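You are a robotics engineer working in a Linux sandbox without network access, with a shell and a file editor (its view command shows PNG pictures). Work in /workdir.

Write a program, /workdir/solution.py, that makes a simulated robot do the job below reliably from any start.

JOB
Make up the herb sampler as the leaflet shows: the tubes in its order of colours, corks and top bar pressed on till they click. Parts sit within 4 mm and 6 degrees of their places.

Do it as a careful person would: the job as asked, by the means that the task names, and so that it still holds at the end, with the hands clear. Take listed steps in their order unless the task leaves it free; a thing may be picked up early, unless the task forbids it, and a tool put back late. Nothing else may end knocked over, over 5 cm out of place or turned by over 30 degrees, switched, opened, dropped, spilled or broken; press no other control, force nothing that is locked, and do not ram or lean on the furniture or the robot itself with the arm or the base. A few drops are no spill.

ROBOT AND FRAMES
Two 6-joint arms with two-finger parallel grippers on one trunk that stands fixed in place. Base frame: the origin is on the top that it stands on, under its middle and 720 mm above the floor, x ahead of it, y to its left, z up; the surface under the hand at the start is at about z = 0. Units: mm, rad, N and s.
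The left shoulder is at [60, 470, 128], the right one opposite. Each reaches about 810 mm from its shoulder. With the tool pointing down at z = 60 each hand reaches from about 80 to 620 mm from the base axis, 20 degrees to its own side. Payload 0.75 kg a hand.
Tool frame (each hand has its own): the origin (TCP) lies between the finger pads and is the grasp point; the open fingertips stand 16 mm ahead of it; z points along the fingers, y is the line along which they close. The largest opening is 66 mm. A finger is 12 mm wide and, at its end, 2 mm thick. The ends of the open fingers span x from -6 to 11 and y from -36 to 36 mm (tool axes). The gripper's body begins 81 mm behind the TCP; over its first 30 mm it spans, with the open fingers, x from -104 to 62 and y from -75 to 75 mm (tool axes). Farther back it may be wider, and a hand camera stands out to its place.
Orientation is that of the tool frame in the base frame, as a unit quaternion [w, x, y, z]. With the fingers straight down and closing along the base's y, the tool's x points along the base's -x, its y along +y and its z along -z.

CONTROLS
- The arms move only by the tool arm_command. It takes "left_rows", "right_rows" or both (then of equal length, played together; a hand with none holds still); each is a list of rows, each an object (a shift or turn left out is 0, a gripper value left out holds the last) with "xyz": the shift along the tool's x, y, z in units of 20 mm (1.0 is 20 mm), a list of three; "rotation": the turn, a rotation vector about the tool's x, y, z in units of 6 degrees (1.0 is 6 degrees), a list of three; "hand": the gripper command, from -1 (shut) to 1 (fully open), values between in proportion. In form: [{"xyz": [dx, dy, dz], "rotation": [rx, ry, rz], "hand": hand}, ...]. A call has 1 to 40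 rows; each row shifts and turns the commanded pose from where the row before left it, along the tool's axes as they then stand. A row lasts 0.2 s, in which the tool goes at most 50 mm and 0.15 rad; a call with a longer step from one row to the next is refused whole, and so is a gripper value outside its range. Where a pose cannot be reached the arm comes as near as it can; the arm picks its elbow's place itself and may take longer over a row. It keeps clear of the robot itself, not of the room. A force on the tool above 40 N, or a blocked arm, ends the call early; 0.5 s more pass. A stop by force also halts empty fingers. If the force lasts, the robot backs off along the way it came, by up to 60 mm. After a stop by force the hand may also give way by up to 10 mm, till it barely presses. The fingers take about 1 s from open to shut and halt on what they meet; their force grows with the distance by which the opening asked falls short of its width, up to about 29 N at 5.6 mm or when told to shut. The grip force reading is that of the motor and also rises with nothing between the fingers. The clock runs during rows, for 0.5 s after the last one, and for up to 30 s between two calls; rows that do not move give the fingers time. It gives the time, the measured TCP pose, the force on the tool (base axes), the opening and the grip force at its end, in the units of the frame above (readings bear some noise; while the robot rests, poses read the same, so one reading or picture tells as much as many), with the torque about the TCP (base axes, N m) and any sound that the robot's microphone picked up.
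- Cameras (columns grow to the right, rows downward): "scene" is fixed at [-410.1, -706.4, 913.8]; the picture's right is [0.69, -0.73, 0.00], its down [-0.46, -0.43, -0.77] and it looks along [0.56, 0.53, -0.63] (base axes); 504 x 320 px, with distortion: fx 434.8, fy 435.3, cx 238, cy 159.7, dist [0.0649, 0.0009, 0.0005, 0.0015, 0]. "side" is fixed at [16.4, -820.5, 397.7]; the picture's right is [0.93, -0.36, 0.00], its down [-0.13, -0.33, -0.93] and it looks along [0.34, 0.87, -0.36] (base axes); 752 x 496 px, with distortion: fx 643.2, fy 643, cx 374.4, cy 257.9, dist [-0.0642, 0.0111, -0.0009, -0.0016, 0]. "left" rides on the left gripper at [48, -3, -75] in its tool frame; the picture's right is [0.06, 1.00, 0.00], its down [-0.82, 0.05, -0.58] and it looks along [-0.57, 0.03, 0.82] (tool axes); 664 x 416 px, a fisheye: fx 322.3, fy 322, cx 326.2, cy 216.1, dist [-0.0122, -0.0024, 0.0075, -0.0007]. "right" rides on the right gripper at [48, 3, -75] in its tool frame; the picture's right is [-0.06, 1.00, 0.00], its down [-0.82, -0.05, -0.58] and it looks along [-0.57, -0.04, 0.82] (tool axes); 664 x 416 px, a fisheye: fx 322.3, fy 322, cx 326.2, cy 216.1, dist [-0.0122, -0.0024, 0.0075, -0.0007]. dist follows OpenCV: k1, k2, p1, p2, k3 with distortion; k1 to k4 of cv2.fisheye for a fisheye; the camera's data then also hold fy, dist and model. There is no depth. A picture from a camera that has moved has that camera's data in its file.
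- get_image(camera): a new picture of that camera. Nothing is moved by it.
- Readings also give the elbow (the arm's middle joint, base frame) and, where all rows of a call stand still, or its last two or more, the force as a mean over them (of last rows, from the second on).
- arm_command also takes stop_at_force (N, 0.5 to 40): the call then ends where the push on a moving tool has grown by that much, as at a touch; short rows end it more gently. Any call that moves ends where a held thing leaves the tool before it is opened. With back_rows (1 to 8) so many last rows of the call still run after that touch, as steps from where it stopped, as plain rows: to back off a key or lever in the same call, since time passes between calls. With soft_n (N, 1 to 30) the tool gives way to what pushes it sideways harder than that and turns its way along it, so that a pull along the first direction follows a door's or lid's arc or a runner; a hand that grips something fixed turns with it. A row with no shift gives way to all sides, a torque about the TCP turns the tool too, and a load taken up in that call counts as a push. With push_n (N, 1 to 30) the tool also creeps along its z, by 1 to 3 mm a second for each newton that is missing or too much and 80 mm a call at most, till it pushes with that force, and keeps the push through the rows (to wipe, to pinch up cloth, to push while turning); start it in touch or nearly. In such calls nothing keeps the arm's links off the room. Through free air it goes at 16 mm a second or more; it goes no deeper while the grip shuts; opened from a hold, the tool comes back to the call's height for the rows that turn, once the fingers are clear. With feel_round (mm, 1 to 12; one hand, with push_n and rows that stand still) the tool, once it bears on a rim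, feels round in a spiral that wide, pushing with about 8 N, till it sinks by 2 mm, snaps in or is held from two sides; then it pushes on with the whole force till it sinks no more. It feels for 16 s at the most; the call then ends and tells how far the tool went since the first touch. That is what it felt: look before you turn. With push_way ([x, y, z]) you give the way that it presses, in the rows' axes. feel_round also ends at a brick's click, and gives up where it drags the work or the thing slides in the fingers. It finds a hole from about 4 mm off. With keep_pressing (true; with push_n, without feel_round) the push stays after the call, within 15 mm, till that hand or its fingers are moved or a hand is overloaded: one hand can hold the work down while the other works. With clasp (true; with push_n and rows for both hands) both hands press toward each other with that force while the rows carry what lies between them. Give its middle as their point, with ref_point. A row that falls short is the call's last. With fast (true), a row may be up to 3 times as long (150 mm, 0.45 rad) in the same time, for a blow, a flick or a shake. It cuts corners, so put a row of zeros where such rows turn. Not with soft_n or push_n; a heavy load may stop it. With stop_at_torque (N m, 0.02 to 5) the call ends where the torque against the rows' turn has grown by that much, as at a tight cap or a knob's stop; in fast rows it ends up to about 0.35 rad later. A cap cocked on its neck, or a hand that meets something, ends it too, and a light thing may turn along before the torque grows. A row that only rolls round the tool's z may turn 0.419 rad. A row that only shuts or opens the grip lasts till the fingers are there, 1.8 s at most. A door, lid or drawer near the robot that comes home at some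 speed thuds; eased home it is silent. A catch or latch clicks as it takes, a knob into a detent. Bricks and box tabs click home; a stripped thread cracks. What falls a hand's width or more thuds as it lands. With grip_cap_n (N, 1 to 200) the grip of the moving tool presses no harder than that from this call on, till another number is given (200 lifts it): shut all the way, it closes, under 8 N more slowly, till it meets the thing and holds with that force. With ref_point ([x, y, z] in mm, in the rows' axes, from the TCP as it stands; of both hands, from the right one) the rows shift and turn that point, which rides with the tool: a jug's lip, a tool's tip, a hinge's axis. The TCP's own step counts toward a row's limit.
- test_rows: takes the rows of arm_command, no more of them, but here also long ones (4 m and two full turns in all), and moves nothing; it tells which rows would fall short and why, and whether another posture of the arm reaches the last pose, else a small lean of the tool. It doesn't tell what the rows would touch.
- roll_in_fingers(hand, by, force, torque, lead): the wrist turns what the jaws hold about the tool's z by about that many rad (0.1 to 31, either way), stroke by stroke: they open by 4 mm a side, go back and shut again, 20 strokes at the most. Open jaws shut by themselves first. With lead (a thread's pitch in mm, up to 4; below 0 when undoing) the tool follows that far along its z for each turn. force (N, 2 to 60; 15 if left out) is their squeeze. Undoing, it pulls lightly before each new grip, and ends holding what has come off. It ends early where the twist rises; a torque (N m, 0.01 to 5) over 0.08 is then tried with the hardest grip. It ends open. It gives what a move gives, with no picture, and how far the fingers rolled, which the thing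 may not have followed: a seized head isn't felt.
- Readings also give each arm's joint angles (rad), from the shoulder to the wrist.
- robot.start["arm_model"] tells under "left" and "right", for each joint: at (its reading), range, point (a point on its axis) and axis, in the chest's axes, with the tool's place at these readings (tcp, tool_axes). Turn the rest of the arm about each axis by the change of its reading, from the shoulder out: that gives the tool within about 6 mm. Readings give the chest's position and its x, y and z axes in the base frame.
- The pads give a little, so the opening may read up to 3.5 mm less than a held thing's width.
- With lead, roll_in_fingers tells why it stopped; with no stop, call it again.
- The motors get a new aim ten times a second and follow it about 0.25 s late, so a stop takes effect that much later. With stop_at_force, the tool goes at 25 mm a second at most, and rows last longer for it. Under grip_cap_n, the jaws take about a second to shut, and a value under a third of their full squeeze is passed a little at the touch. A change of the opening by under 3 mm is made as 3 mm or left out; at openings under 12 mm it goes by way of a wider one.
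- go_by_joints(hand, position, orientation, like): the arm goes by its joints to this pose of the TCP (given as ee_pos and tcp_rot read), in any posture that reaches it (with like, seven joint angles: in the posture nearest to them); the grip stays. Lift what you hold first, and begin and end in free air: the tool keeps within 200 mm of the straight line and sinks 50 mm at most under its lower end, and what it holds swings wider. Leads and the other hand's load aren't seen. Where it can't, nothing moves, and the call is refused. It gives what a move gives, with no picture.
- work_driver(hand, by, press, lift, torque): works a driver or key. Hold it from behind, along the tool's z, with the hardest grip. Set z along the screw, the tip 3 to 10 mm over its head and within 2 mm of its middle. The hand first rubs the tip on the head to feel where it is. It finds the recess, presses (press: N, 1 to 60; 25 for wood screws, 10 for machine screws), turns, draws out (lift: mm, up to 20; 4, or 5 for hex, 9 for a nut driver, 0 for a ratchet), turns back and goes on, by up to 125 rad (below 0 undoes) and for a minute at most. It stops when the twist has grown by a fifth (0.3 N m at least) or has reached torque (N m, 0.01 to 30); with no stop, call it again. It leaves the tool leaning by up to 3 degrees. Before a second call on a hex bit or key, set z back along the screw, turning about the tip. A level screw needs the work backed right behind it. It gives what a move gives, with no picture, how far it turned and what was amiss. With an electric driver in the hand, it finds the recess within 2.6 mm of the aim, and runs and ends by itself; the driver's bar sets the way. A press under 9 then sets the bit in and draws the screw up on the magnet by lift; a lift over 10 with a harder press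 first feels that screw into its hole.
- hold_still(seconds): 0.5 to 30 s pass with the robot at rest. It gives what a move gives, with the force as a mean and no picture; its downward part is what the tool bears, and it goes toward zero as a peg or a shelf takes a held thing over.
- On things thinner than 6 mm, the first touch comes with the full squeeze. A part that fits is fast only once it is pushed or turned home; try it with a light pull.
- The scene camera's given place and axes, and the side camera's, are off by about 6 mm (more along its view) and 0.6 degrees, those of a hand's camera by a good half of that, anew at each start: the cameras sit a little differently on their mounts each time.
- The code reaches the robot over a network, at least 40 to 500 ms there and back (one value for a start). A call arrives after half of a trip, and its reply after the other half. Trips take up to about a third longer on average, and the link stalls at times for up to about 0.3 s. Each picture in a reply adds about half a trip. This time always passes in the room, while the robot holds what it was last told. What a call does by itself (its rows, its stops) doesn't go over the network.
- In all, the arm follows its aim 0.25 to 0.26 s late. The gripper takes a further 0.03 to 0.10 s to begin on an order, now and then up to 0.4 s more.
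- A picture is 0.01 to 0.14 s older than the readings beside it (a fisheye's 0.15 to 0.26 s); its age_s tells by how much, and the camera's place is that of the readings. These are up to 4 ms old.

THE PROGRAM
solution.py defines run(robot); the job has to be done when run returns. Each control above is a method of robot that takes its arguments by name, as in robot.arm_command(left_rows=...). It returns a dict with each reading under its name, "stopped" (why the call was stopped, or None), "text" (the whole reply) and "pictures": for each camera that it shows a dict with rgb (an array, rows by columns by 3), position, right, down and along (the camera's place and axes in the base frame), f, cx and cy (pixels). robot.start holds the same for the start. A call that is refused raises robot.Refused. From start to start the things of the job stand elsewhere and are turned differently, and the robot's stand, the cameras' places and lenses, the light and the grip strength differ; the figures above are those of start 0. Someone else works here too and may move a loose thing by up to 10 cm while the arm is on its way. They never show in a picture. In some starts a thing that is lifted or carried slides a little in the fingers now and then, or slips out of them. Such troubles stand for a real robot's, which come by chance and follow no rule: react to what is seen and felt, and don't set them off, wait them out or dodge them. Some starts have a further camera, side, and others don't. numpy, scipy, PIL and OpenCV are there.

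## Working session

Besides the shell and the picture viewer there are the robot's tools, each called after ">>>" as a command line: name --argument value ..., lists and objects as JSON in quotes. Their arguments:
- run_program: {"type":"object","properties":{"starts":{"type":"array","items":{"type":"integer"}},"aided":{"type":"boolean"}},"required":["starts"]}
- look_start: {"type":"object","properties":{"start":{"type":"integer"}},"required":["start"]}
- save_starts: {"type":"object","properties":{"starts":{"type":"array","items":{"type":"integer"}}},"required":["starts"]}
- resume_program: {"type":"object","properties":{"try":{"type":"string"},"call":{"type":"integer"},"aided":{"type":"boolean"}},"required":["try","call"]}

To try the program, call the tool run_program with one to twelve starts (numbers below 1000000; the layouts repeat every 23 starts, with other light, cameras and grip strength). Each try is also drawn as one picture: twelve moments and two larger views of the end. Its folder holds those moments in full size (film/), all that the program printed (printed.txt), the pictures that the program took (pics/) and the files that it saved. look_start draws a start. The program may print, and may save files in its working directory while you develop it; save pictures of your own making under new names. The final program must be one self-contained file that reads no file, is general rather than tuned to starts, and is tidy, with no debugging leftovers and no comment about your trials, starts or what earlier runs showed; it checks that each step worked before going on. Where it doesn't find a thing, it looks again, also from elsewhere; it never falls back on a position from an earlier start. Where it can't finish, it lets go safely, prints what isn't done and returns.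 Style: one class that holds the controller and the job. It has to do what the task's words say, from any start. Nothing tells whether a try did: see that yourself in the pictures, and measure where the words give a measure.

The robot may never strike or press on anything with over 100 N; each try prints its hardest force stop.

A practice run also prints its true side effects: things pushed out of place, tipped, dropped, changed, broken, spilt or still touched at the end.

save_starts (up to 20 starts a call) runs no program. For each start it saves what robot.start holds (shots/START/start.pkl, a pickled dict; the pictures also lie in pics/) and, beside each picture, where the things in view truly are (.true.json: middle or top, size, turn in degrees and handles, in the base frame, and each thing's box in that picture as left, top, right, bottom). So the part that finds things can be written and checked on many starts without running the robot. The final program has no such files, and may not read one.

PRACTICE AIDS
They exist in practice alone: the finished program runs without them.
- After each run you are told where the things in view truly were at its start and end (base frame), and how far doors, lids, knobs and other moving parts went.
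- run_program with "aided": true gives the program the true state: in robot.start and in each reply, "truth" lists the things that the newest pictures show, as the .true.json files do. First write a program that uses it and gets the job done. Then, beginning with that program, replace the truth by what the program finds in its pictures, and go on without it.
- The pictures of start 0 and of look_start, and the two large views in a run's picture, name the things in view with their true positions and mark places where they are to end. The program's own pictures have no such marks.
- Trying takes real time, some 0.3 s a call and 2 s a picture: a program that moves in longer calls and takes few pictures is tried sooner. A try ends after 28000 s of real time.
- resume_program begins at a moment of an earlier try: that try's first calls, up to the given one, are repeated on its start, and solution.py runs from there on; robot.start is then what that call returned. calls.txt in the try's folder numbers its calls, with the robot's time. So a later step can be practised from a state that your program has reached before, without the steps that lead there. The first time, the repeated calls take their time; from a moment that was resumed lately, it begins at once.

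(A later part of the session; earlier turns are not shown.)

```bash
cd /workdir/dev; cat src/h_job.py src/z_end.py
```

```text
    # ------------------------------------------------------------ looking round

    def park(self, arm):
        if arm.side * self.pose(arm)[1, 3] < 300 or self.pose(arm)[2, 3] < 190:
            self.travel(arm, lookout(arm, PARKING))

    def views(self, arm, poses):
        """A picture from each of these poses that the hand can get to."""
        for pose in poses:
            self.park(self.other(arm))
            try:
                self.travel(arm, pose, None if arm.load else FULL_OPENING)
            except NoWay:
                continue
            yield self.look(arm)

    def gazes(self, arm, point=None):
        """Poses that look at the stand, or at one point of it, from many sides."""
        return [gaze(arm, apply(self.stand(), (arm.side * x, 0, STAND_TOP) if point is None else point), *how)
                for x, *how in GAZES]

    def survey_stand(self):
        """Looks from here and there until the stand is found."""
        for arm in sorted((self.left, self.right), key=lambda arm: bool(arm.load)):
            places = [lookout(arm, place) for place in STAND_VIEWS]
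            for view in self.views(arm, places + (self.gazes(arm) if self.places else [])):
                if self.find_stand(view):
                    self.stand_lost, self.stand_sure = False, True
                    return
        raise Trouble("the stand is not to be seen")

    def calibrate(self, arm):
        """Looks at the stand from several sides until one set of the arm's errors explains the pictures."""
        prior, views = (self.state.copy(), self.doubt.copy()), []
        for view in self.views(arm, self.gazes(arm)):
            views.append(view)
            for first in range(len(views)) if len(views) > 3 else ():
                if self.calibrate_mount(views) and self.find_stand(views[first]):
                    fits = [self.track_stand(each, 10) for each in views[first + 1:] + views[:first]]
                    if sum(bool(found) and found.share > 0.75 for found in fits) >= 3:
                        self.plate += sum(self.plate_side(each) for each in views)
                        return
                self.state, self.doubt = (part.copy() for part in prior)
        self.stand_lost = True
        raise Trouble(f"the {arm.name} camera does not make out the stand")

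    def survey(self, kind, enough):
        """Looks for parts of a kind, first where one was lost, until there are enough."""
        first = self.right if kind is CORK else self.left
        lookouts = [(arm, lookout(arm, place)) for arm, place in product((first, self.other(first)), TABLE_VIEWS)]
        if self.lost is not None:
            lookouts.sort(key=lambda pair: np.linalg.norm(apply(pair[1], CAMERA + 320 * CLEAR_SIGHT)[:2] - self.lost[:2]))
        for arm, pose in lookouts:
            for view in self.views(arm, [] if enough() else [pose]):
                self.note(view, kind)
        self.lost = None

    def survey_plate(self):
        """Learns which side of the stand is its front."""
        for arm in (self.left, self.right):
            for view in self.views(arm, (pose for pose in self.gazes(arm) if abs(self.plate) < 3)):
                self.plate += self.plate_side(view) if self.track_stand(view) else 0
        if not self.plate:
            raise Trouble("the stand's label plate is not to be seen")

    def survey_leaflet(self):
        """Finds the tubes, reads their order, and lists the places to fill in the order of the steps."""
        self.survey(TUBE, lambda: len(self.loose(TUBE)) >= 6)
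        tubes = sorted(self.loose(TUBE), key=lambda tube: -tube.share)[:6]
        if len(tubes) < 6:
            raise Trouble(f"only {len(tubes)} tubes are to be seen")
        self.note_block(tubes)
        for view in chain(*(self.views(arm, [lookout(arm, place) for place in LEAFLET_VIEWS]) for arm in (self.left, self.right))):
            self.note(view, BAR)
            order = self.read_leaflet(view, tubes)
            if order:
                break
        else:
            raise Trouble("the leaflet cannot be read")
        holes = HOLES if self.plate < 0 else HOLES[::-1]
        row = [make_place(TUBE, f"tube {k + 1}", holes[k], HOLE_FLOOR, order[k].colour) for k in range(6)]
        self.places = [place for step in (row[:3], row[3:]) for place in sorted(step, key=lambda place: place.seat[0, 3])]
        self.places += [make_place(CORK, f"cork {list(holes).index(x) + 1}", x, CORK_SEAT) for x in HOLES[[2, 1, 0, 3, 4, 5]]]
        self.places.append(make_place(BAR, "top bar", 0, POST_TOP))

    def all_found(self, kind):
        return len(self.loose(kind)) >= sum(place.kind is kind and not place.filled for place in self.places)

    def observe(self, arm):
        """Measures the stand and the held part in one picture."""
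        view, before = self.look(arm), self.stand()
        if not (self.track_stand(view) or self.stand_sure):
            self.stand_lost = True
            raise Trouble("the stand is not where it was")
        if np.linalg.norm(gap(self.stand(), before) * [1, 1, 1, 150, 150, 150]) > 12:
            raise Trouble("the stand has moved")
        if arm.load:
            self.check_load(view, arm)
        return view

    def inspect(self, place):
        """Looks at a place from up to four sides; the pose of its part there, or None if it is empty."""
        point, misses = middle_of(place.kind, place.seat), 0
        arms = sorted((self.left, self.right), key=lambda arm: np.linalg.norm(self.pose(arm)[:3, 3] - apply(self.stand(), point)))
        for view in chain([self.look(arms[0])], *(self.views(arm, self.gazes(arm, point)) for arm in arms)):
            tracked, pose = self.track_stand(view), self.measure(view, place)
            misses += bool(tracked)
            if pose is not None or misses == 4:
                return pose
        self.stand_lost = True
        raise Trouble(f"the place of {place.name} is not to be seen")

    # ------------------------------------------------------------ handling

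    def over_stand(self, point):
        return (abs(apply(inverse(self.stand()), point)[:2]) < STAND_HALF).all()

    def confirm(self, view, part):
        """Measures a part from close by, and calls for a new plan if it has gone or moved."""
        kind, before = part.kind, part.pose
        if not self.locate(view, part) and not self.over_stand(before[:3, 3]):
            self.forget(part)
            self.note(view, kind)
            self.lost = before[:3, 3]
            raise Trouble(f"the {kind.name} is not where it was")
        if (np.linalg.norm(middle_of(kind, part.pose) - middle_of(kind, before)) > 10
                or np.linalg.norm((part.pose - before)[:3, 0 if kind is BAR else 2]) > 0.2):
            raise Trouble(f"the {kind.name} has moved")

    def take(self, part, plan):
        """Has a close look at a part, and picks it up."""
        arm, kind, (facing, lean, roll) = plan.arm, part.kind, plan.way
        middle, along, self.recent = middle_of(kind, part.pose), self.long_way(part), part
        ahead = heading(middle - arm.points[1])
        # A hand that leans far sees badly, so it first looks from above.
        above = [gaze(arm, middle, arm.side * np.degrees(way), 10, distance) for distance, way
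                 in product((160, 220), (facing, ahead + wrapped(facing - ahead) / 2, ahead)) if lean > 0.5]
        view = next(self.views(arm, above), None)
        if view:
            self.confirm(view, part)
        self.park(self.other(arm))
        self.travel(arm, backed(self.grip(part, *plan.way)[0], 50), kind.width + TAKE)
        (self.locate if view else self.confirm)(self.look(arm), part)
        tool, held = self.grip(part, facing + (0 if along is None else wrapped(self.long_way(part) - along)), lean, roll)
        self.move(arm, backed(tool, 30), tool, speed=14)
        self.settle(arm, PAD, tool, 1.5)
        part.held = shifted(held, apply(inverse(self.pose(arm)), tool[:3, 3]) * (1, 0, 1))
        self.set_opening(arm, 0)
        part.width = self.opening(arm)
        if not -5.5 < part.width - kind.width < 3.5:
            self.set_opening(arm, kind.width + TAKE)
            self.move(arm, backed(tool, 50), speed=14, free=False)
            raise Trouble(f"the fingers missed the {kind.name}")
        self.forget(part)
        arm.load = part
        self.move(arm, shifted(tool, LIFT * UP), speed=10, free=False)

    def carry(self, arm, targets, rise, steepest):
        """Brings the held part to `rise` over the best of the target poses, and tells which that is."""
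        tools, opening = [target @ inverse(arm.load.held) for target in targets], arm.load.kind.width + LET_GO
        self.park(self.other(arm))
        left = list(range(len(tools)))
        for _ in range(6):
            choice = self.choose(arm, [tools[k] for k in left], opening, self.solids(), rise, steepest, leeway=1)
            if choice is None:
                break
            index = left.pop(choice[1])
            try:
                self.travel(arm, shifted(tools[index], rise * UP))
                return index
            except NoWay:
                continue
        raise NoWay(f"the {arm.load.kind.name} cannot be brought to its place")

    def release(self, arm):
        self.move(arm, self.pose(arm), free=False)
        self.set_opening(arm, self.opening(arm) + LET_GO)
        arm.load = None

    def withdraw(self, arm):
        self.move(arm, backed(self.pose(arm), 50), speed=12, free=False)

    def set_down(self, arm, poses):
        """Sets the held part on the table, in one of these poses."""
        part = arm.load
        pose = poses[self.carry(arm, poses, LIFT, STEEPEST)]
        self.check_load(self.look(arm), arm)
        self.move(arm, shifted(pose, 7 * UP) @ inverse(part.held), speed=12)
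        self.lower(arm, 24)
        self.release(arm)
        part.pose = pose
        self.parts.append(part)
        self.withdraw(arm)

    def put_aside(self, arm):
        """Gets rid of the held part: a cork goes to a free spot, the others go back where they were."""
        part, self.setbacks = arm.load, self.setbacks + 1
        poses = spins(part.pose, part.kind.turns)
        if part.kind is CORK:
            rests = [(0, 0), *product(CORK_TILTS[2:3], np.radians(np.arange(0, 360, 45)))]
            poses = [pose for spot in self.free_spots()[:6] for rest in rests for pose in spins(resting(CORK, spot, 0, *rest))]
        self.set_down(arm, poses)

    def candidates(self, place):
        """The loose parts that would do for a place, the handiest first."""
        parts = [part for part in self.loose(place.kind) if place.kind is not TUBE or self.belongs(part.colour) is place]
        return sorted(parts, key=lambda part: (part is not self.recent, tilt_of(part.pose) > 0.5, -part.pose[1, 3]))

    def fetch(self, place, targets):
        """Takes up a part for a place, or gets one a step nearer to that."""
        kind = place.kind
        self.survey(kind, lambda: self.candidates(place) and (self.lost is None or self.all_found(kind)))
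        for self.margin, part in product((BODY_MARGIN, BODY_MARGIN / 2, 0), self.candidates(place)):
            plan, stopover = self.plan(part, targets, kind.rise, kind.steepest, part), None
            if plan is None and kind is not BAR:
                plan, stopover = self.plan_stopover(part, targets)
            if plan is None:
                continue
            # Once it is held, the top bar hides the stand from the hand that places it.
            for view in self.views(plan.arm, plan.stops[1:] if kind is BAR else ()):
                self.track_stand(view)
            self.take(part, plan)
            if stopover:
                self.set_down(plan.arm, stopover)
            return
        self.forget(*self.candidates(place))
        raise Trouble(f"no {kind.name} is to be had")

    def bring(self, place):
        """Brings a part over its place; returns the arm, and the part's pose to be in the stand's frame."""
        kind, seats = place.kind, spins(place.seat, place.kind.turns)
        for _ in range(8):
            targets = [self.stand() @ seat for seat in seats]
            arm = self.left if self.left.load else self.right
            if not arm.load:
                self.fetch(place, targets)
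                continue
            try:
                return arm, seats[self.carry(arm, targets, kind.rise, kind.steepest)]
            except NoWay:
                self.put_aside(arm)
        raise Trouble(f"no {kind.name} can be brought to its place")

    def over(self, arm, seat, height):
        """The tool pose that holds the load so high over its seat in the stand."""
        return self.stand() @ shifted(seat, height * UP) @ inverse(arm.load.held)

    def height_over(self, arm, seat):
        return (self.pose(arm) @ arm.load.held)[2, 3] - seat[2, 3]

    def watch(self, arm):
        """The other hand measures the held top bar and the stand from the side."""
        watcher = self.other(arm)
        for x, y, z, facing, lean in BAR_VIEWS:
            axes = tool_axes(self.state[26] - np.pi / 2 + watcher.side * np.radians(facing), np.radians(lean))
            goal = make_pose(apply(self.stand(), (watcher.side * x, y, z)), axes)
            try:
                if np.linalg.norm(gap(goal, self.pose(watcher))) > 8:
                    self.travel(watcher, goal, FULL_OPENING)
            except NoWay:
                continue
            if self.check_load(self.observe(watcher), arm):
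                return

    def line_up(self, arm, seat, height):
        """Measures stand and load close together, and holds the load so high over its seat."""
        bar, foot = arm.load.kind is BAR, arm.load.held[:3, 3]
        if bar:
            self.check_load(self.look(arm), arm)
        else:
            self.observe(arm)
        for _ in range(4):
            goal = self.over(arm, seat, height)
            self.move(arm, goal, speed=8)
            (self.watch if bar else self.observe)(arm)
            if np.linalg.norm(apply(self.over(arm, seat, height) - goal, foot)) < 3.5:
                return

    def enter(self, arm, mouth):
        """Lets the held part sink in at a mouth, with a twist wherever it sticks; True if it went in."""
        kind, foot, goal = arm.load.kind, arm.load.held[:3, 3], -5
        self.settle(arm, foot, self.over(arm, mouth, 4), 0.6)
        for _ in range(6):
            self.ease(arm, foot, self.over(arm, mouth, goal))
            if self.height_over(arm, mouth) > max(goal + 2, -8):
                self.wring(arm, foot, kind.wring)
            height = self.height_over(arm, mouth)
            if height < -8:
                return True
            goal = height - 2 if height > -2.5 else max(height - 6, -11.5)
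        return kind is CORK and height < -4.5

    def insert(self, arm, seat):
        """Puts the held part into its place, as far as it goes without force."""
        kind = arm.load.kind
        for offset in ((0, 0), (0, 0), (1.5, 0), (-1.5, 0), (0, 1.5), (0, -1.5)):
            self.line_up(arm, seat, kind.depth + 8)
            mouth = shifted(seat, (*offset, kind.depth))
            if self.enter(arm, mouth):
                if kind is TUBE:
                    self.move(arm, self.over(arm, seat, -5), speed=5, free=False)
                if self.height_over(arm, seat) < 8:
                    return
            self.move(arm, self.over(arm, mouth, 14), speed=8, free=False)
            self.setbacks += 1
        if kind is CORK:
            self.put_aside(arm)
        raise Trouble(f"the {kind.name} does not go in")

    def thumb(self, place, proud):
        """Presses with shut fingertips on a part that stands so proud of its seat, until it clicks."""
        spot = apply(place.seat, (2 * place.kind.half[2] + proud) * UP)
        top, options = apply(self.stand(), spot), []
        for arm in (self.left, self.right):
            ahead = heading(top - arm.points[1])
            tools = [make_pose(top + 14 * UP - axes @ TIP, axes) for axes in
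                     (tool_axes(ahead + twisted, lean) for twisted, lean in product((0, -0.4, 0.4), LEANS[5:10]))]
            choice = self.choose(arm, tools, 0, self.solids(), 10, 0.62)
            if choice:
                options.append((choice[0] + np.linalg.norm(self.pose(arm)[:3, 3] - top) / 80, arm, tools[choice[1]]))
        if not options:
            raise NoWay(f"no hand can press on {place.name}")
        _, arm, tool = min(options, key=lambda option: option[0])
        self.park(self.other(arm))
        self.travel(arm, tool, 0)
        self.observe(arm)
        tool, floor = shifted(tool, apply(self.stand(), spot) - top), top[2] - proud - 4
        self.settle(arm, TIP, shifted(tool, -6 * UP), 1.2)
        self.ease(arm, TIP, shifted(tool, -15 * UP))
        place.presses += 1
        self.press(arm, TIP, floor)
        if not self.clicked and apply(self.pose(arm), TIP)[2] < floor:
            place.filled, self.lost = False, top
        self.move(arm, backed(tool, 10), speed=8, free=False)

    # ------------------------------------------------------------ the job

    def put(self, place):
        """Gets a part into a place and checks it. After a mishap this carries on from where things stand."""
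        kind = place.kind
        if not (place.filled or place.presses) and self.lost is not None and self.over_stand(self.lost):
            place.filled = self.inspect(place) is not None
        if not place.filled:
            arm, seat = self.bring(place)
            self.insert(arm, seat)
            self.release(arm)
            place.filled, place.presses = True, 0
            self.withdraw(arm)
        pose, seat, self.lost = self.inspect(place), self.stand() @ place.seat, None
        if pose is None:
            place.filled, self.lost = False, seat[:3, 3]
            raise Trouble(f"{place.name} is not in its place")
        off = np.linalg.norm(apply(pose - seat, kind.balls[:, :3]), axis=1).max()
        askew = tilt_of(pose) > 0.25 or off > (3.5 if place.presses > 1 else 8.5)
        if askew and (kind is not CORK or place.presses):
            place.filled, self.recent = False, SimpleNamespace(kind=kind, pose=pose, colour=place.colour)
            self.parts.append(self.recent)
            raise Trouble(f"{place.name} sits askew")
        if kind is not TUBE and not self.clicked:
            self.thumb(place, max(0, (pose - seat)[2, 3] - 1))
            if not self.clicked:
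                raise Trouble(f"{place.name} does not click")
        place.done = True

    def recover(self):
        """Takes the arms in hand, as after a stop, and looks for the stand if that is needed."""
        self.anchor(self.left)
        self.anchor(self.right)
        if self.stand_lost:
            self.survey_stand()

    def persist(self, step, *arguments):
        """Does a step, and tries again when it goes wrong."""
        self.clicked, self.stand_sure, self.setbacks, self.margin = False, False, 0, BODY_MARGIN
        for attempt in range(12):
            try:
                if attempt:
                    self.recover()
                return step(*arguments)
            except Trouble as trouble:
                last, self.setbacks = trouble, self.setbacks + 1
        raise last

    def clear_away(self):
        """Sets down what the hands still hold and takes them out of the way."""
        for arm in (self.left, self.right):
            if arm.load:
                self.put_aside(arm)
            self.park(arm)

    def run(self):
        try:
            self.persist(self.recover)
            self.persist(self.calibrate, self.left)
            self.persist(self.calibrate, self.right)
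            self.persist(self.survey_plate)
            self.persist(self.survey_leaflet)
            for kind in (BAR, CORK):
                self.persist(self.survey, kind, lambda: self.all_found(kind))
            for place in self.places:
                self.persist(self.put, place)
        except Trouble as trouble:
            missing = ", ".join(place.name for place in self.places if not place.done) or "the whole sampler"
            print(f"Stopped, because {trouble}. Not done: {missing}.")
        try:
            self.persist(self.clear_away)
        except Trouble as trouble:
            print(f"The hands are not clear, because {trouble}.")

def run(robot):
    HerbSampler(robot).run()
```

```bash
cd /workdir/dev; cat src/e_see.py src/f_find.py
```

```text
    # ------------------------------------------------------------ seeing

    def mount(self, arm):
        step = self.state[arm.mounting].reshape(2, 3) @ arm.mount[:3, :3].T
        return nudge(arm.mount, step.ravel())

    def look(self, arm):
        """A picture from the arm's camera, taken at rest."""
        self.call(self.robot.hold_still, seconds=0.5)
        picture = self.robot.get_image(camera=arm.name)["pictures"][arm.name]
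        if arm.mount is None:
            axes = Rotation.from_matrix(np.c_[picture["right"], picture["down"], picture["along"]])
            arm.mount = inverse(self.read_pose(arm)) @ make_pose(picture["position"], axes.as_matrix())
        return self.make_view(arm, picture)

    def make_view(self, arm, picture):
        lens = SimpleNamespace(centre=np.array([picture["cx"], picture["cy"]]),
                               focal=np.array([picture["f"], picture["fy"]]),
                               bend=np.r_[picture["dist"][3::-1], 1.0])
        rgb = np.asarray(picture["rgb"], np.float32)
        view = SimpleNamespace(arm=arm, lens=lens, q=self.joints(arm) - self.state[arm.offsets],
                               opening=self.opening(arm), rgb=rgb)
        view.smooth = cv2.GaussianBlur(np.sqrt(rgb / 255), (0, 0), 0.7)
        view.grain = max(0.008, 3.0 * float(np.median(abs(np.diff(view.smooth, axis=1)))))
        self.place(view)
        self.mask_fingers(view)
        self.balance(view)
        return view

    def balance(self, view):
        """Adds hue, saturation and lightness, measured against the grey of the table."""
        arm, soft = view.arm, cv2.GaussianBlur(view.rgb, (0, 0), 1.0) + 6
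        spots = np.log(soft[::3, ::3][view.clear[::3, ::3] > 0])
        spots = spots[spots.sum(1) > np.percentile(spots.sum(1), 30)]
        casts, grey = spots - spots.mean(1, keepdims=True), np.full(3, 5.0) if arm.grey is None else arm.grey
        for radius in (0.25, 0.16, 0.08, 0.05) if arm.grey is None else (0.07, 0.05):
            near = spots[np.linalg.norm(casts - (grey - grey.mean()), axis=1) < radius]
            grey = np.median(near, axis=0) if len(near) > 200 else grey
        arm.grey = grey if arm.grey is None else arm.grey
        red, green, blue = (soft / np.exp(grey)).astype(np.float32).transpose(2, 0, 1)
        view.light = np.maximum(np.maximum(red, green), blue)
        view.colour = np.dstack([red - (green + blue) / 2, 0.866 * (green - blue)]) / view.light[..., None]
        view.hue = np.degrees(np.arctan2(view.colour[..., 1], view.colour[..., 0]))
        view.saturation, view.glare = np.linalg.norm(view.colour, axis=2), soft[..., 0] > 250

    def place(self, view):
        """Sets where the picture was taken from, by the present calibration."""
        view.tool, view.jacobian = forward(view.arm, view.q + self.state[view.arm.offsets])
        view.pose = view.tool @ self.mount(view.arm)

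    def mask_fingers(self, view):
        height, width = view.rgb.shape[:2]
        rows, columns = np.mgrid[:height, :width]
        clear = np.hypot(columns - view.lens.centre[0], rows - view.lens.centre[1]) < 1.02 * view.lens.focal[0]
        clear = clear.astype(np.float32)
        for side in (1, -1):
            corners = (FINGER_BORDER + (0, view.opening / 2, 0)) * (1, side, 1)
            points = np.vstack([line(a, b, 8)[:, :3] for a, b in zip(corners, corners[1:])])
            pixels = pixels_of(view, apply(view.tool, points))
            pixels = np.vstack([pixels, (pixels[-1, 0], 2 * height), (pixels[0, 0], 2 * height)])
            cv2.fillPoly(clear, [pixels.round().astype(np.int32)], 0)
        clear[[0, -1]] = clear[:, [0, -1]] = 0
        view.clear = cv2.erode(clear, np.ones((7, 7), np.uint8))

    def learn(self, view, guess, found, link, extra):
        """Updates the calibration from a fit whose step from `guess` is link @ state + noise."""
        prior = link @ self.doubt @ link.T + extra
        gain = self.doubt @ link.T @ np.linalg.inv(prior)
        self.state = self.state + gain @ gap(found.pose, guess)
        self.place(view)
        return self.doubt - gain @ (prior - found.doubt) @ gain.T

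    def link(self, view, guess, rides=False):
        """How a thing at `guess` would seem to move for an error in each calibrated value."""
        link = np.zeros((6, len(self.state)))
        link[:, view.arm.mounting] = -lever(view.pose[:3, 3], guess[:3, 3]) @ np.kron(np.eye(2), view.pose[:3, :3])
        if not rides:
            link[:, view.arm.offsets] = -lever(view.tool[:3, 3], guess[:3, 3]) @ view.jacobian
        return link

    def calibrate_mount(self, views):
        """Finds how the camera sits on the hand, from the fingers, which stand out in a blend of pictures."""
        view = SimpleNamespace(**vars(views[-1]))
        view.smooth, view.clear = np.mean([each.smooth for each in views], axis=0), np.ones_like(view.clear)
        self.place(view)
        outline = finger_outline(view.opening)
        points, _, normals = in_picture(view, view.tool, outline)
        shifts = np.mgrid[-9:10, -9:10, -16:17:1.5].reshape(3, -1).T
        pixels, grey = project(view.lens, points - shifts[:, None]), view.smooth.sum(2)
        contrast = sample(grey, pixels - 3 * normals) - sample(grey, pixels + 3 * normals)
        shift = shifts[np.clip(contrast, -0.4, 0.4).sum(1).argmax()]
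        link, extra = self.link(view, view.tool, rides=True), spread(0.3, 0.1, 0.3, 0.002, 0.002, 0.002)
        found = fit(view, lambda eye: outline, view.tool, link @ self.doubt @ link.T + extra,
                    (4, 3, 2), start=shifted(view.tool, -view.pose[:3, :3] @ shift), noise=0.5)
        if found.share > 0.8:
            self.doubt = self.learn(view, view.tool, found, link, extra)
            for each in views:
                self.place(each)
                self.mask_fingers(each)
        return found.share > 0.8

    def stand(self):
        """The stand's pose; its x points to the robot's left."""
        return level_pose(*self.state[24:26], 0, self.state[26])

    def rods(self):
        """What may hide parts of the stand: the things in it, and those in the hands."""
        things = [(arm.load.kind, self.pose(arm) @ arm.load.held) for arm in (self.left, self.right) if arm.load]
        return [(*apply(pose, kind.balls[[0, -1], :3] * (1, 0, 1)), kind.shadow) for kind, pose in things + self.fitted()]

    def fitted(self):
        """Kind and pose of each part that has been put in its place."""
        return [(place.kind, self.stand() @ place.seat) for place in self.places if place.filled]

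    def expect_stand(self, view):
        """How errors in the calibrated values would seem to move the stand, and the covariance of that."""
        self.place(view)
        link = self.link(view, self.stand())
        link[[0, 1, 5], 24:] = np.eye(3)
        return link, link @ self.doubt @ link.T + STAND_PLAY

    def track_stand(self, view, tries=3, start=None):
        """Fits the stand near where it is believed to be and learns from it; the fit, or None."""
        self.doubt[24:, 24:] += spread(0.3, 0.3, 0.001)
        before, rods = self.state.copy(), self.rods()
        for final in (False, True):
            guess, (link, prior) = self.stand(), self.expect_stand(view)
            found = fit(view, stand_outline, guess, prior, (4, 3, 2), rods, start, noise=1.5)
            for attempt in range(0 if final else tries):
                if found.share > 0.8:
                    break
                step = (attempt > 0) * self.random.normal(size=6) * (6, 6, 5, 0.03, 0.03, 0.02)
                other = fit(view, stand_outline, guess, prior, (14, 10, 7, 4, 3, 2), rods, nudge(guess, step), noise=1.5)
                found = other if other.hits > found.hits else found
            expected = np.linalg.norm(gap(found.pose, guess) * [1, 1, 1, 150, 150, 150]) < 4
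            if found.share < 0.62 or found.hits < (15 if expected and not final else 40):
                self.state = before
                self.place(view)
                return None
            seen = inverse(view.pose) @ found.pose
            doubt = self.learn(view, guess, found, link, STAND_PLAY)
            start = view.pose @ seen
            if final or expected:
                self.doubt = doubt
                return found

    def teak(self, view):
        """+1 where the picture shows the colour of teak, -1 where it does not, 0 where hidden."""
        teak = (view.hue > 13) & (view.hue < 33 + 12 * view.glare) & (view.saturation > 0.28) & (view.light > 0.4)
        return (2 * teak.astype(np.float32) - 1) * view.clear

    def free_stand(self, pose):
        """Takes the stand to be somewhere about this pose, whatever was known of it."""
        self.state[24:] = *pose[:2, 3], self.state[26] + wrapped(2 * (heading(pose[:3, 0]) - self.state[26])) / 2
        self.doubt[24:], self.doubt[:, 24:] = 0, 0
        self.doubt[24:, 24:] = spread(30, 30, 0.2)

    def find_stand(self, view):
        """Searches the whole picture for the stand, which may have been moved; the fit, or None."""
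        self.place(view)
        points, pixels = top_view(view, STAND_TOP, *TABLE, 4)
        (length, width), rim = STAND_HALF, 14
        patches = [(0, 0, length + rim, width + rim, -0.7), (0, 0, length, width, 1), (0, 0, 120, 10, 0)]
        score, index, yaw = best_placing(sample(self.teak(view), pixels), patches, np.radians(np.arange(0, 180, 3)), 4)
        before = self.state.copy(), self.doubt.copy()
        for near in [level_pose(*points[index][:2], 0, yaw)] * int(score > 0.25) + [self.stand()]:
            self.free_stand(near)
            found = self.track_stand(view, 25)
            seen = inverse(view.pose) @ self.stand()
            self.state, self.doubt = (part.copy() for part in before)
            _, prior = self.expect_stand(view)
            if found and found.share > 0.7 and found.hits > 70:
                step = gap(view.pose @ seen, self.stand())
                if step @ np.linalg.solve(prior, step) > 30:
                    self.free_stand(view.pose @ seen)
                return self.track_stand(view, 0, view.pose @ seen)
        return None
    # ------------------------------------------------------------ finding the loose parts

    def search(self, view, shape, guess, prior, tries, rods=(), enough=0.85):
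        """The best of several fits that start at random within the prior."""
        best = fit(view, shape, guess, prior, (5, 3, 2), rods)
        for step in self.random.multivariate_normal(np.zeros(6), prior, tries):
            if best.share > enough:
                break
            other = fit(view, shape, guess, prior, (9, 6, 4, 3, 2), rods, nudge(guess, 0.7 * step))
            best = other if other.hits > best.hits else best
        return best

    def off_the_stand(self, view):
        """1 where the picture shows neither the fingers nor the stand and what it holds."""
        free = view.clear.copy()
        for pose, half, rounding in self.stand_solids():
            corners = np.mgrid[-1:2:2, -1:2:2, -1:2:2].reshape(3, -1).T * (half + (rounding + 2, rounding + 2, 1))
            for piece in np.linspace(-0.8, 0.8, 5):
                points = corners * (0.2, 1, 1) + (piece * corners[-1, 0], 0, 0)
                pixels = np.clip(pixels_of(view, apply(pose, points)), -2000, 2000).astype(np.int32)
                cv2.fillConvexPoly(free, cv2.convexHull(pixels), 0)
        return free

    def stand_solids(self):
        stand = self.stand()
        solids = [(stand @ level_pose(0, 0, STAND_TOP / 2), np.r_[STAND_HALF, STAND_TOP / 2], 0.0)]
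        solids += [(stand @ level_pose(x, 0, PEG_TOP / 2), PEG_TOP / 2 * UP, POST_RADIUS) for x in (-POST_X, POST_X)]
        return solids + [solid_of(*part) for part in self.fitted()]

    def sleeve_colour(self, view, feet, axis=UP, across=(-8, 0, 8), heights=(49, 64, 79)):
        """The colours on the near side of the sleeves of tubes with their feet at these points."""
        side = unit(np.cross(axis, view.pose[:3, 3] - feet))
        near = np.cross(side, axis)
        spots = [feet + z * axis + y * side + np.sqrt(max(0, SLEEVE_RADIUS ** 2 - y * y)) * near
                 for z in heights for y in across]
        return np.array([sample(view.colour * view.free[..., None], pixels_of(view, spot)) for spot in spots])

    def tube_colour(self, view, pose):
        colours = self.sleeve_colour(view, pose[None, :3, 3], pose[:3, 2])[:, 0]
        return np.median(colours[colours.any(1)], axis=0) if colours.any() else np.zeros(2)

    def find_tubes(self, view):
        """The upright tubes that this picture shows outside the stand."""
        view.free = self.off_the_stand(view)
        feet = top_view(view, TRAY_FLOOR, *TABLE, 3)[0]
        inside = self.sleeve_colour(view, feet)
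        hue = unit(inside.mean(0))
        around = self.sleeve_colour(view, feet, across=(-18, 18), heights=(64,))
        herb = sample(view.colour, pixels_of(view, feet + HERB_TOP * UP))
        score = np.sort((inside * hue).sum(-1), 0)[2:7].mean(0)
        score = np.minimum(score, 0.6 * score + (herb * hue).sum(-1)) - np.maximum((around * hue).sum(-1), 0).mean(0)
        score *= np.linalg.norm(feet - view.pose[:3, 3], axis=2) < 480
        tubes = []
        for index in peaks(cv2.GaussianBlur(score, (0, 0), 0.8), 7, 0.1, 16):
            found = self.search(view, tube_outline, make_pose(feet[index]),
                                spread(5, 5, 4, 0.01, 0.01, 0.001), 8, self.rods())
            colour = self.tube_colour(view, found.pose)
            if found.share > 0.74 and found.hits > 30 and np.linalg.norm(colour) > 0.18:
                tubes.append(SimpleNamespace(kind=TUBE, colour=colour, **vars(found)))
        for place in self.places:
            if place.kind is TUBE and not place.filled and not self.candidates(place):
                tubes += self.find_stray(view, place.colour)
        return tubes

    def showing(self, view, colour, width=16):
        """How strongly each pixel shows a colour, give or take so many degrees of hue."""
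        off = np.degrees(wrapped(np.radians(view.hue) - heading(colour)))
        return (np.clip(view.saturation, 0, 0.6) * np.exp(-(off / width) ** 4)).astype(np.float32)

    def find_stray(self, view, colour):
        """The tube of this colour, if the picture shows it, however it has come to rest."""
        sleeve, herb = (cv2.GaussianBlur(np.minimum(4 * self.showing(view, colour, width), 1) * view.clear, (0, 0), 1)
                        for width in (16, 50))

        def agreement(poses):
            feet, axes = np.transpose([pose[:3, [3, 2]] for pose in poses], (2, 0, 1))
            side, score = unit(np.cross(axes, view.pose[:3, 3] - feet)), 0
            for weight, shows, heights, across in ((0.6, sleeve, (49, 64, 79), (-8, 0, 8)),
                                                   (0.4, herb, (10, 22, 34, 90), (-6, 6)),
                                                   (-0.5, sleeve, (28, 49, 79), (-18, 18)),
                                                   (-0.3, herb, (-16, 114), (-5, 5))):
                spots = np.array([feet + z * axes + y * side for z, y in product(heights, across)])
                score += weight * sample(shows, pixels_of(view, spots)).mean(0)
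            return score * (np.linalg.norm(feet - view.pose[:3, 3], axis=1) < 500)

        rests, poses, fits = [resting(TUBE, UP, *rest) for rest in TUBE_RESTS], [], []
        for index in peaks(cv2.GaussianBlur(sleeve, (0, 0), 7), 31, 0.4, 12):
            for rest, z in product(rests, (20, 35, 50, 65, 80)):
                point = apply(rest, z * UP)
                poses.append(shifted(rest, on_level(view, index[::-1], point[2])[0] - point))
        for index in np.argsort(-agreement(poses))[:16] if poses else ():
            prior = play(poses[index], make_pose(middle_of(TUBE, poses[index])), 7, 7, 3, 0.02, 0.02, 0.1)
            found = self.search(view, tube_outline, poses[index], prior, 8, self.rods())
            found.score = agreement([found.pose])[0]
            fits += [found] if found.score > 0.5 and found.share > 0.82 and found.hits > 40 else []
        best = sorted(fits, key=lambda found: -found.score - found.share)[:1]
        return [SimpleNamespace(kind=TUBE, colour=colour, **vars(found)) for found in best]

    def cork_colour(self, view):
        """+1 where the picture shows the colour of cork, -1 where it does not, 0 where hidden."""
        pale = (abs(view.hue - 40) < 12) & (view.saturation > 0.2) & (view.saturation < 0.6) & (view.light > 0.5)
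        glaring = view.glare & (abs(view.hue - 50) < 20) & (view.saturation > 0.06)
        return (2 * (pale | glaring).astype(np.float32) - 1) * self.off_the_stand(view)

    def fit_cork(self, view, spot, doubt):
        """Tries every way in which a cork can rest near `spot`, and returns the best fit."""
        fits = []
        for tilt in CORK_TILTS:
            lying = 1 < tilt < 2
            for toward in np.radians(np.arange(0, 360, 20) if lying else np.zeros(5)):
                guess = resting(CORK, spot, TRAY_FLOOR / 2, tilt, toward)
                prior = play(guess, make_pose(middle_of(CORK, guess)), doubt, doubt, 4, 0.03, 0.03, 0.3 if lying else 0.001)
                start = shifted(guess, self.random.normal(size=3) * (0 if lying else 2))
                fits.append(fit(view, cork_outline, guess, prior, (7, 5, 3, 2), self.rods(), start))
        return max(fits, key=merit)

    def find_corks(self, view):
        """The corks that this picture shows outside the stand."""
        points, pixels = top_view(view, 15, *TABLE, 2)
        radius = np.hypot(*np.mgrid[-12:13, -12:13]) * 2
        disc, rim = radius < 9.5, abs(radius - 22) < 2
        score = cv2.filter2D(sample(self.cork_colour(view), pixels), -1, disc / disc.sum() - rim / rim.sum())
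        corks = []
        score *= np.linalg.norm(points - view.pose[:3, 3], axis=2) < 420
        score *= distance_to(points + 25 * UP, [*self.fixtures.values()]) > 10
        for index in peaks(cv2.GaussianBlur(score, (0, 0), 1.5), 11, 1.1, 10):
            found = self.fit_cork(view, points[index], 3)
            if found.share > 0.76 and found.hits > 30:
                corks.append(SimpleNamespace(kind=CORK, **vars(found)))
        return corks

    def find_bars(self, view):
        """The top bar, if this picture shows it on the table."""
        points, pixels = top_view(view, BAR_HEIGHT, *TABLE, 3)
        (length, width), rim = BAR_HALF, 18
        patches = [(0, 0, length + 24, width + rim, -0.8), (0, 0, length + 3, width + 7, 0), (0, 0, length, width - 3, 1)]
        score, index, yaw = best_placing(sample(self.teak(view) * self.off_the_stand(view), pixels), patches,
                                         np.radians(np.arange(0, 180, 2)), 3)
        found = self.search(view, bar_outline, level_pose(*points[index][:2], 0, yaw),
                            spread(8, 8, 1, 0.004, 0.004, 0.04), 15, self.rods())
        return [SimpleNamespace(kind=BAR, **vars(found))] if score > 0.7 and found.share > 0.75 and found.hits > 50 else []

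    def plate_side(self, view):
        """+1 or -1 for the side, along the stand's y, that bears the label plate; 0 if that is unclear."""
        side = np.sign(apply(inverse(self.stand()), view.pose[:3, 3])[1])
        face = apply(self.stand(), [(x, side * STAND_HALF[1], z) for x in range(-90, 91, 6) for z in (17, 21, 25)])
        pixels, outward = pixels_of(view, face), side * self.stand()[:3, 1]
        seen = (sample(view.clear, pixels) > 0.9) & (unit(view.pose[:3, 3] - face) @ outward > 0.25)
        teak = np.mean(sample(self.teak(view), pixels[seen])) if seen.sum() > 40 else 0
        return -side * np.sign(teak) * (abs(teak) > 0.4)

    def read_leaflet(self, view, tubes):
        """The tubes in the order of the leaflet's finished picture, from its left; None if unseen."""
        maps, spots, free = [], [], self.off_the_stand(view)
        for tube in tubes:
            shows = cv2.GaussianBlur(self.showing(view, tube.colour) * free, (0, 0), 2.0)
            maps.append(cv2.dilate(shows, np.ones((3, 3))))
            spots += [index[::-1] for index in peaks(cv2.GaussianBlur(shows, (0, 0), 2.5), 11, 0.12, 25)]
        best, order = 0.24, None
        for ends in product(*(on_level(view, np.reshape(spots, (-1, 2)), z) for z in LEAFLET_ROW[:, 2])):
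            if 70 < np.linalg.norm(ends[0] - ends[1]) < 105 and unit(ends[0] - ends[1])[1] > 0.7:
                row = pixels_of(view, np.linspace(*ends, 6))
                table = np.transpose([sample(shows, row) for shows in maps])
                match = linear_sum_assignment(np.log(table + 0.01), maximize=True)
                score = (table[match].min() + table[match].mean()) / 2
                if table[match].min() > 0.12 and score > best:
                    best, order, found = score, [tubes[k] for k in match[1]], np.array(ends)
        if order:
            axes = turn((heading(found[0] - found[1]) - heading(LEAFLET_ROW[0] - LEAFLET_ROW[1])) * UP)
            sheet = make_pose((found - LEAFLET_ROW @ axes.T).mean(0), axes @ turn((0, -LEAFLET_SLOPE, 0)))
            half = np.array([LEAFLET_LENGTH / 2, LEAFLET_WIDTH / 2, 30])
            self.fixtures["leaflet"] = sheet @ make_pose(half * (1, 0, -1)), half, 0.0
        return order

    def note_block(self, tubes):
        """The tubes stand in a block, along its length."""
        feet = np.array([tube.pose[:2, 3] for tube in tubes])
        yaw = heading(np.linalg.svd(feet - feet.mean(0))[2][0])
        self.fixtures["block"] = level_pose(*feet.mean(0), BLOCK_HALF[2], yaw), BLOCK_HALF, 0.0

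    def note(self, view, kind):
        """Adds the parts of this kind that the picture shows to those known."""
        finder = self.find_tubes if kind is TUBE else self.find_corks if kind is CORK else self.find_bars
        for part in sorted(finder(view), key=lambda part: part.share):
            same = [known for known in self.loose(kind) if kind is BAR
                    or np.linalg.norm(middle_of(kind, known.pose) - middle_of(kind, part.pose)) < 22
                    or kind is TUBE and hue_gap(known.colour, part.colour) < 0.14]
            self.forget(*same)
            self.parts.append(part)
            across = apply(part.pose, kind.balls[:, :3])[:, 1]
            self.span = min(self.span[0], across.min() - 40), max(self.span[1], across.max() + 40)

    def loose(self, kind):
        return [part for part in self.parts if part.kind is kind]

    def forget(self, *parts):
        self.parts = [known for known in self.parts if all(known is not part for part in parts)]

    def locate(self, view, part):
        """Measures a part anew from close by; False if it is not there."""
        kind, middle = part.kind, middle_of(part.kind, part.pose)
        slide = 2.5 if lean_of(view.tool) > 0.5 else 5
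        tip, yaw = (0.012, 0.001) if self.long_way(part) is None else (0.012, 0.04) if kind is BAR else (slide ** 2 / 600, slide / 35)
        prior = play(part.pose, make_pose(middle), slide, slide, 0.8 * slide, tip, tip, yaw)
        found = self.search(view, kind.outline, part.pose, prior, 30, self.rods())
        if kind is CORK and found.share < 0.85 and slide > 3:
            found = max(found, self.fit_cork(view, middle, slide), key=merit)
        if found.share < 0.7 or found.hits < 25:
            return False
        part.pose = found.pose
        return True

    def measure(self, view, place):
        """The pose of the part that the picture shows in a place of the stand, or None."""
        kind, seat, view.free = place.kind, self.stand() @ place.seat, view.clear
        for slide, tip, tries in ((1.5, 0.025, 15), (4, 0.25 if kind is CORK else 0.08, 40)):
            found = self.search(view, kind.outline, seat, spread(slide, slide, slide + 1.5, tip, tip, 0.01), tries)
            near = np.linalg.norm(middle_of(kind, found.pose) - middle_of(kind, seat)) < 15
            if near and found.share > (0.81 if kind is CORK else 0.73) and found.hits > 28:
                if kind is not TUBE or self.belongs(self.tube_colour(view, found.pose)) is place:
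                    return found.pose
        return None

    def belongs(self, colour):
        """The place for a tube of this colour; None for a colour that is too faint."""
        places = [place for place in self.places if place.kind is TUBE and np.linalg.norm(colour) > 0.18]
        return min(places, key=lambda place: hue_gap(colour, place.colour), default=None)

    def check_load(self, view, arm):
        """Measures how a part sits in the arm's fingers; False if it is not seen there.

        The other hand's camera is only trusted with what the holding hand's own sees badly. A tilted
        cork has much the outline of a straight one, so that is only considered after a setback.
        """
        part, tool, best = arm.load, self.pose(arm), None
        guess, pads = tool @ part.held, tool @ make_pose(PAD)
        side, yaw = (0.6, 0.015) if view.arm is arm else (0.15, 0.0005)
        changes = [(1.5, 0.03, 0.0), (6, 0.035, 0.58)] + [(6, 0.15, 0.75)] * (part.kind is not CORK or self.setbacks > 0)
        for slide, swing, least in changes:
            prior = play(guess, pads, slide, side, 1.3 * slide, 0.015, swing, yaw)
            found = self.search(view, part.kind.outline, guess, prior, int(4 * slide), enough=0.75)
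            best = found if best is None or found.hits > 1.25 * best.hits and found.share > least else best
            if best.share > 0.78:
                break
        if best.share > 0.55:
            part.held = inverse(tool) @ best.pose
        return best.share > 0.55
```

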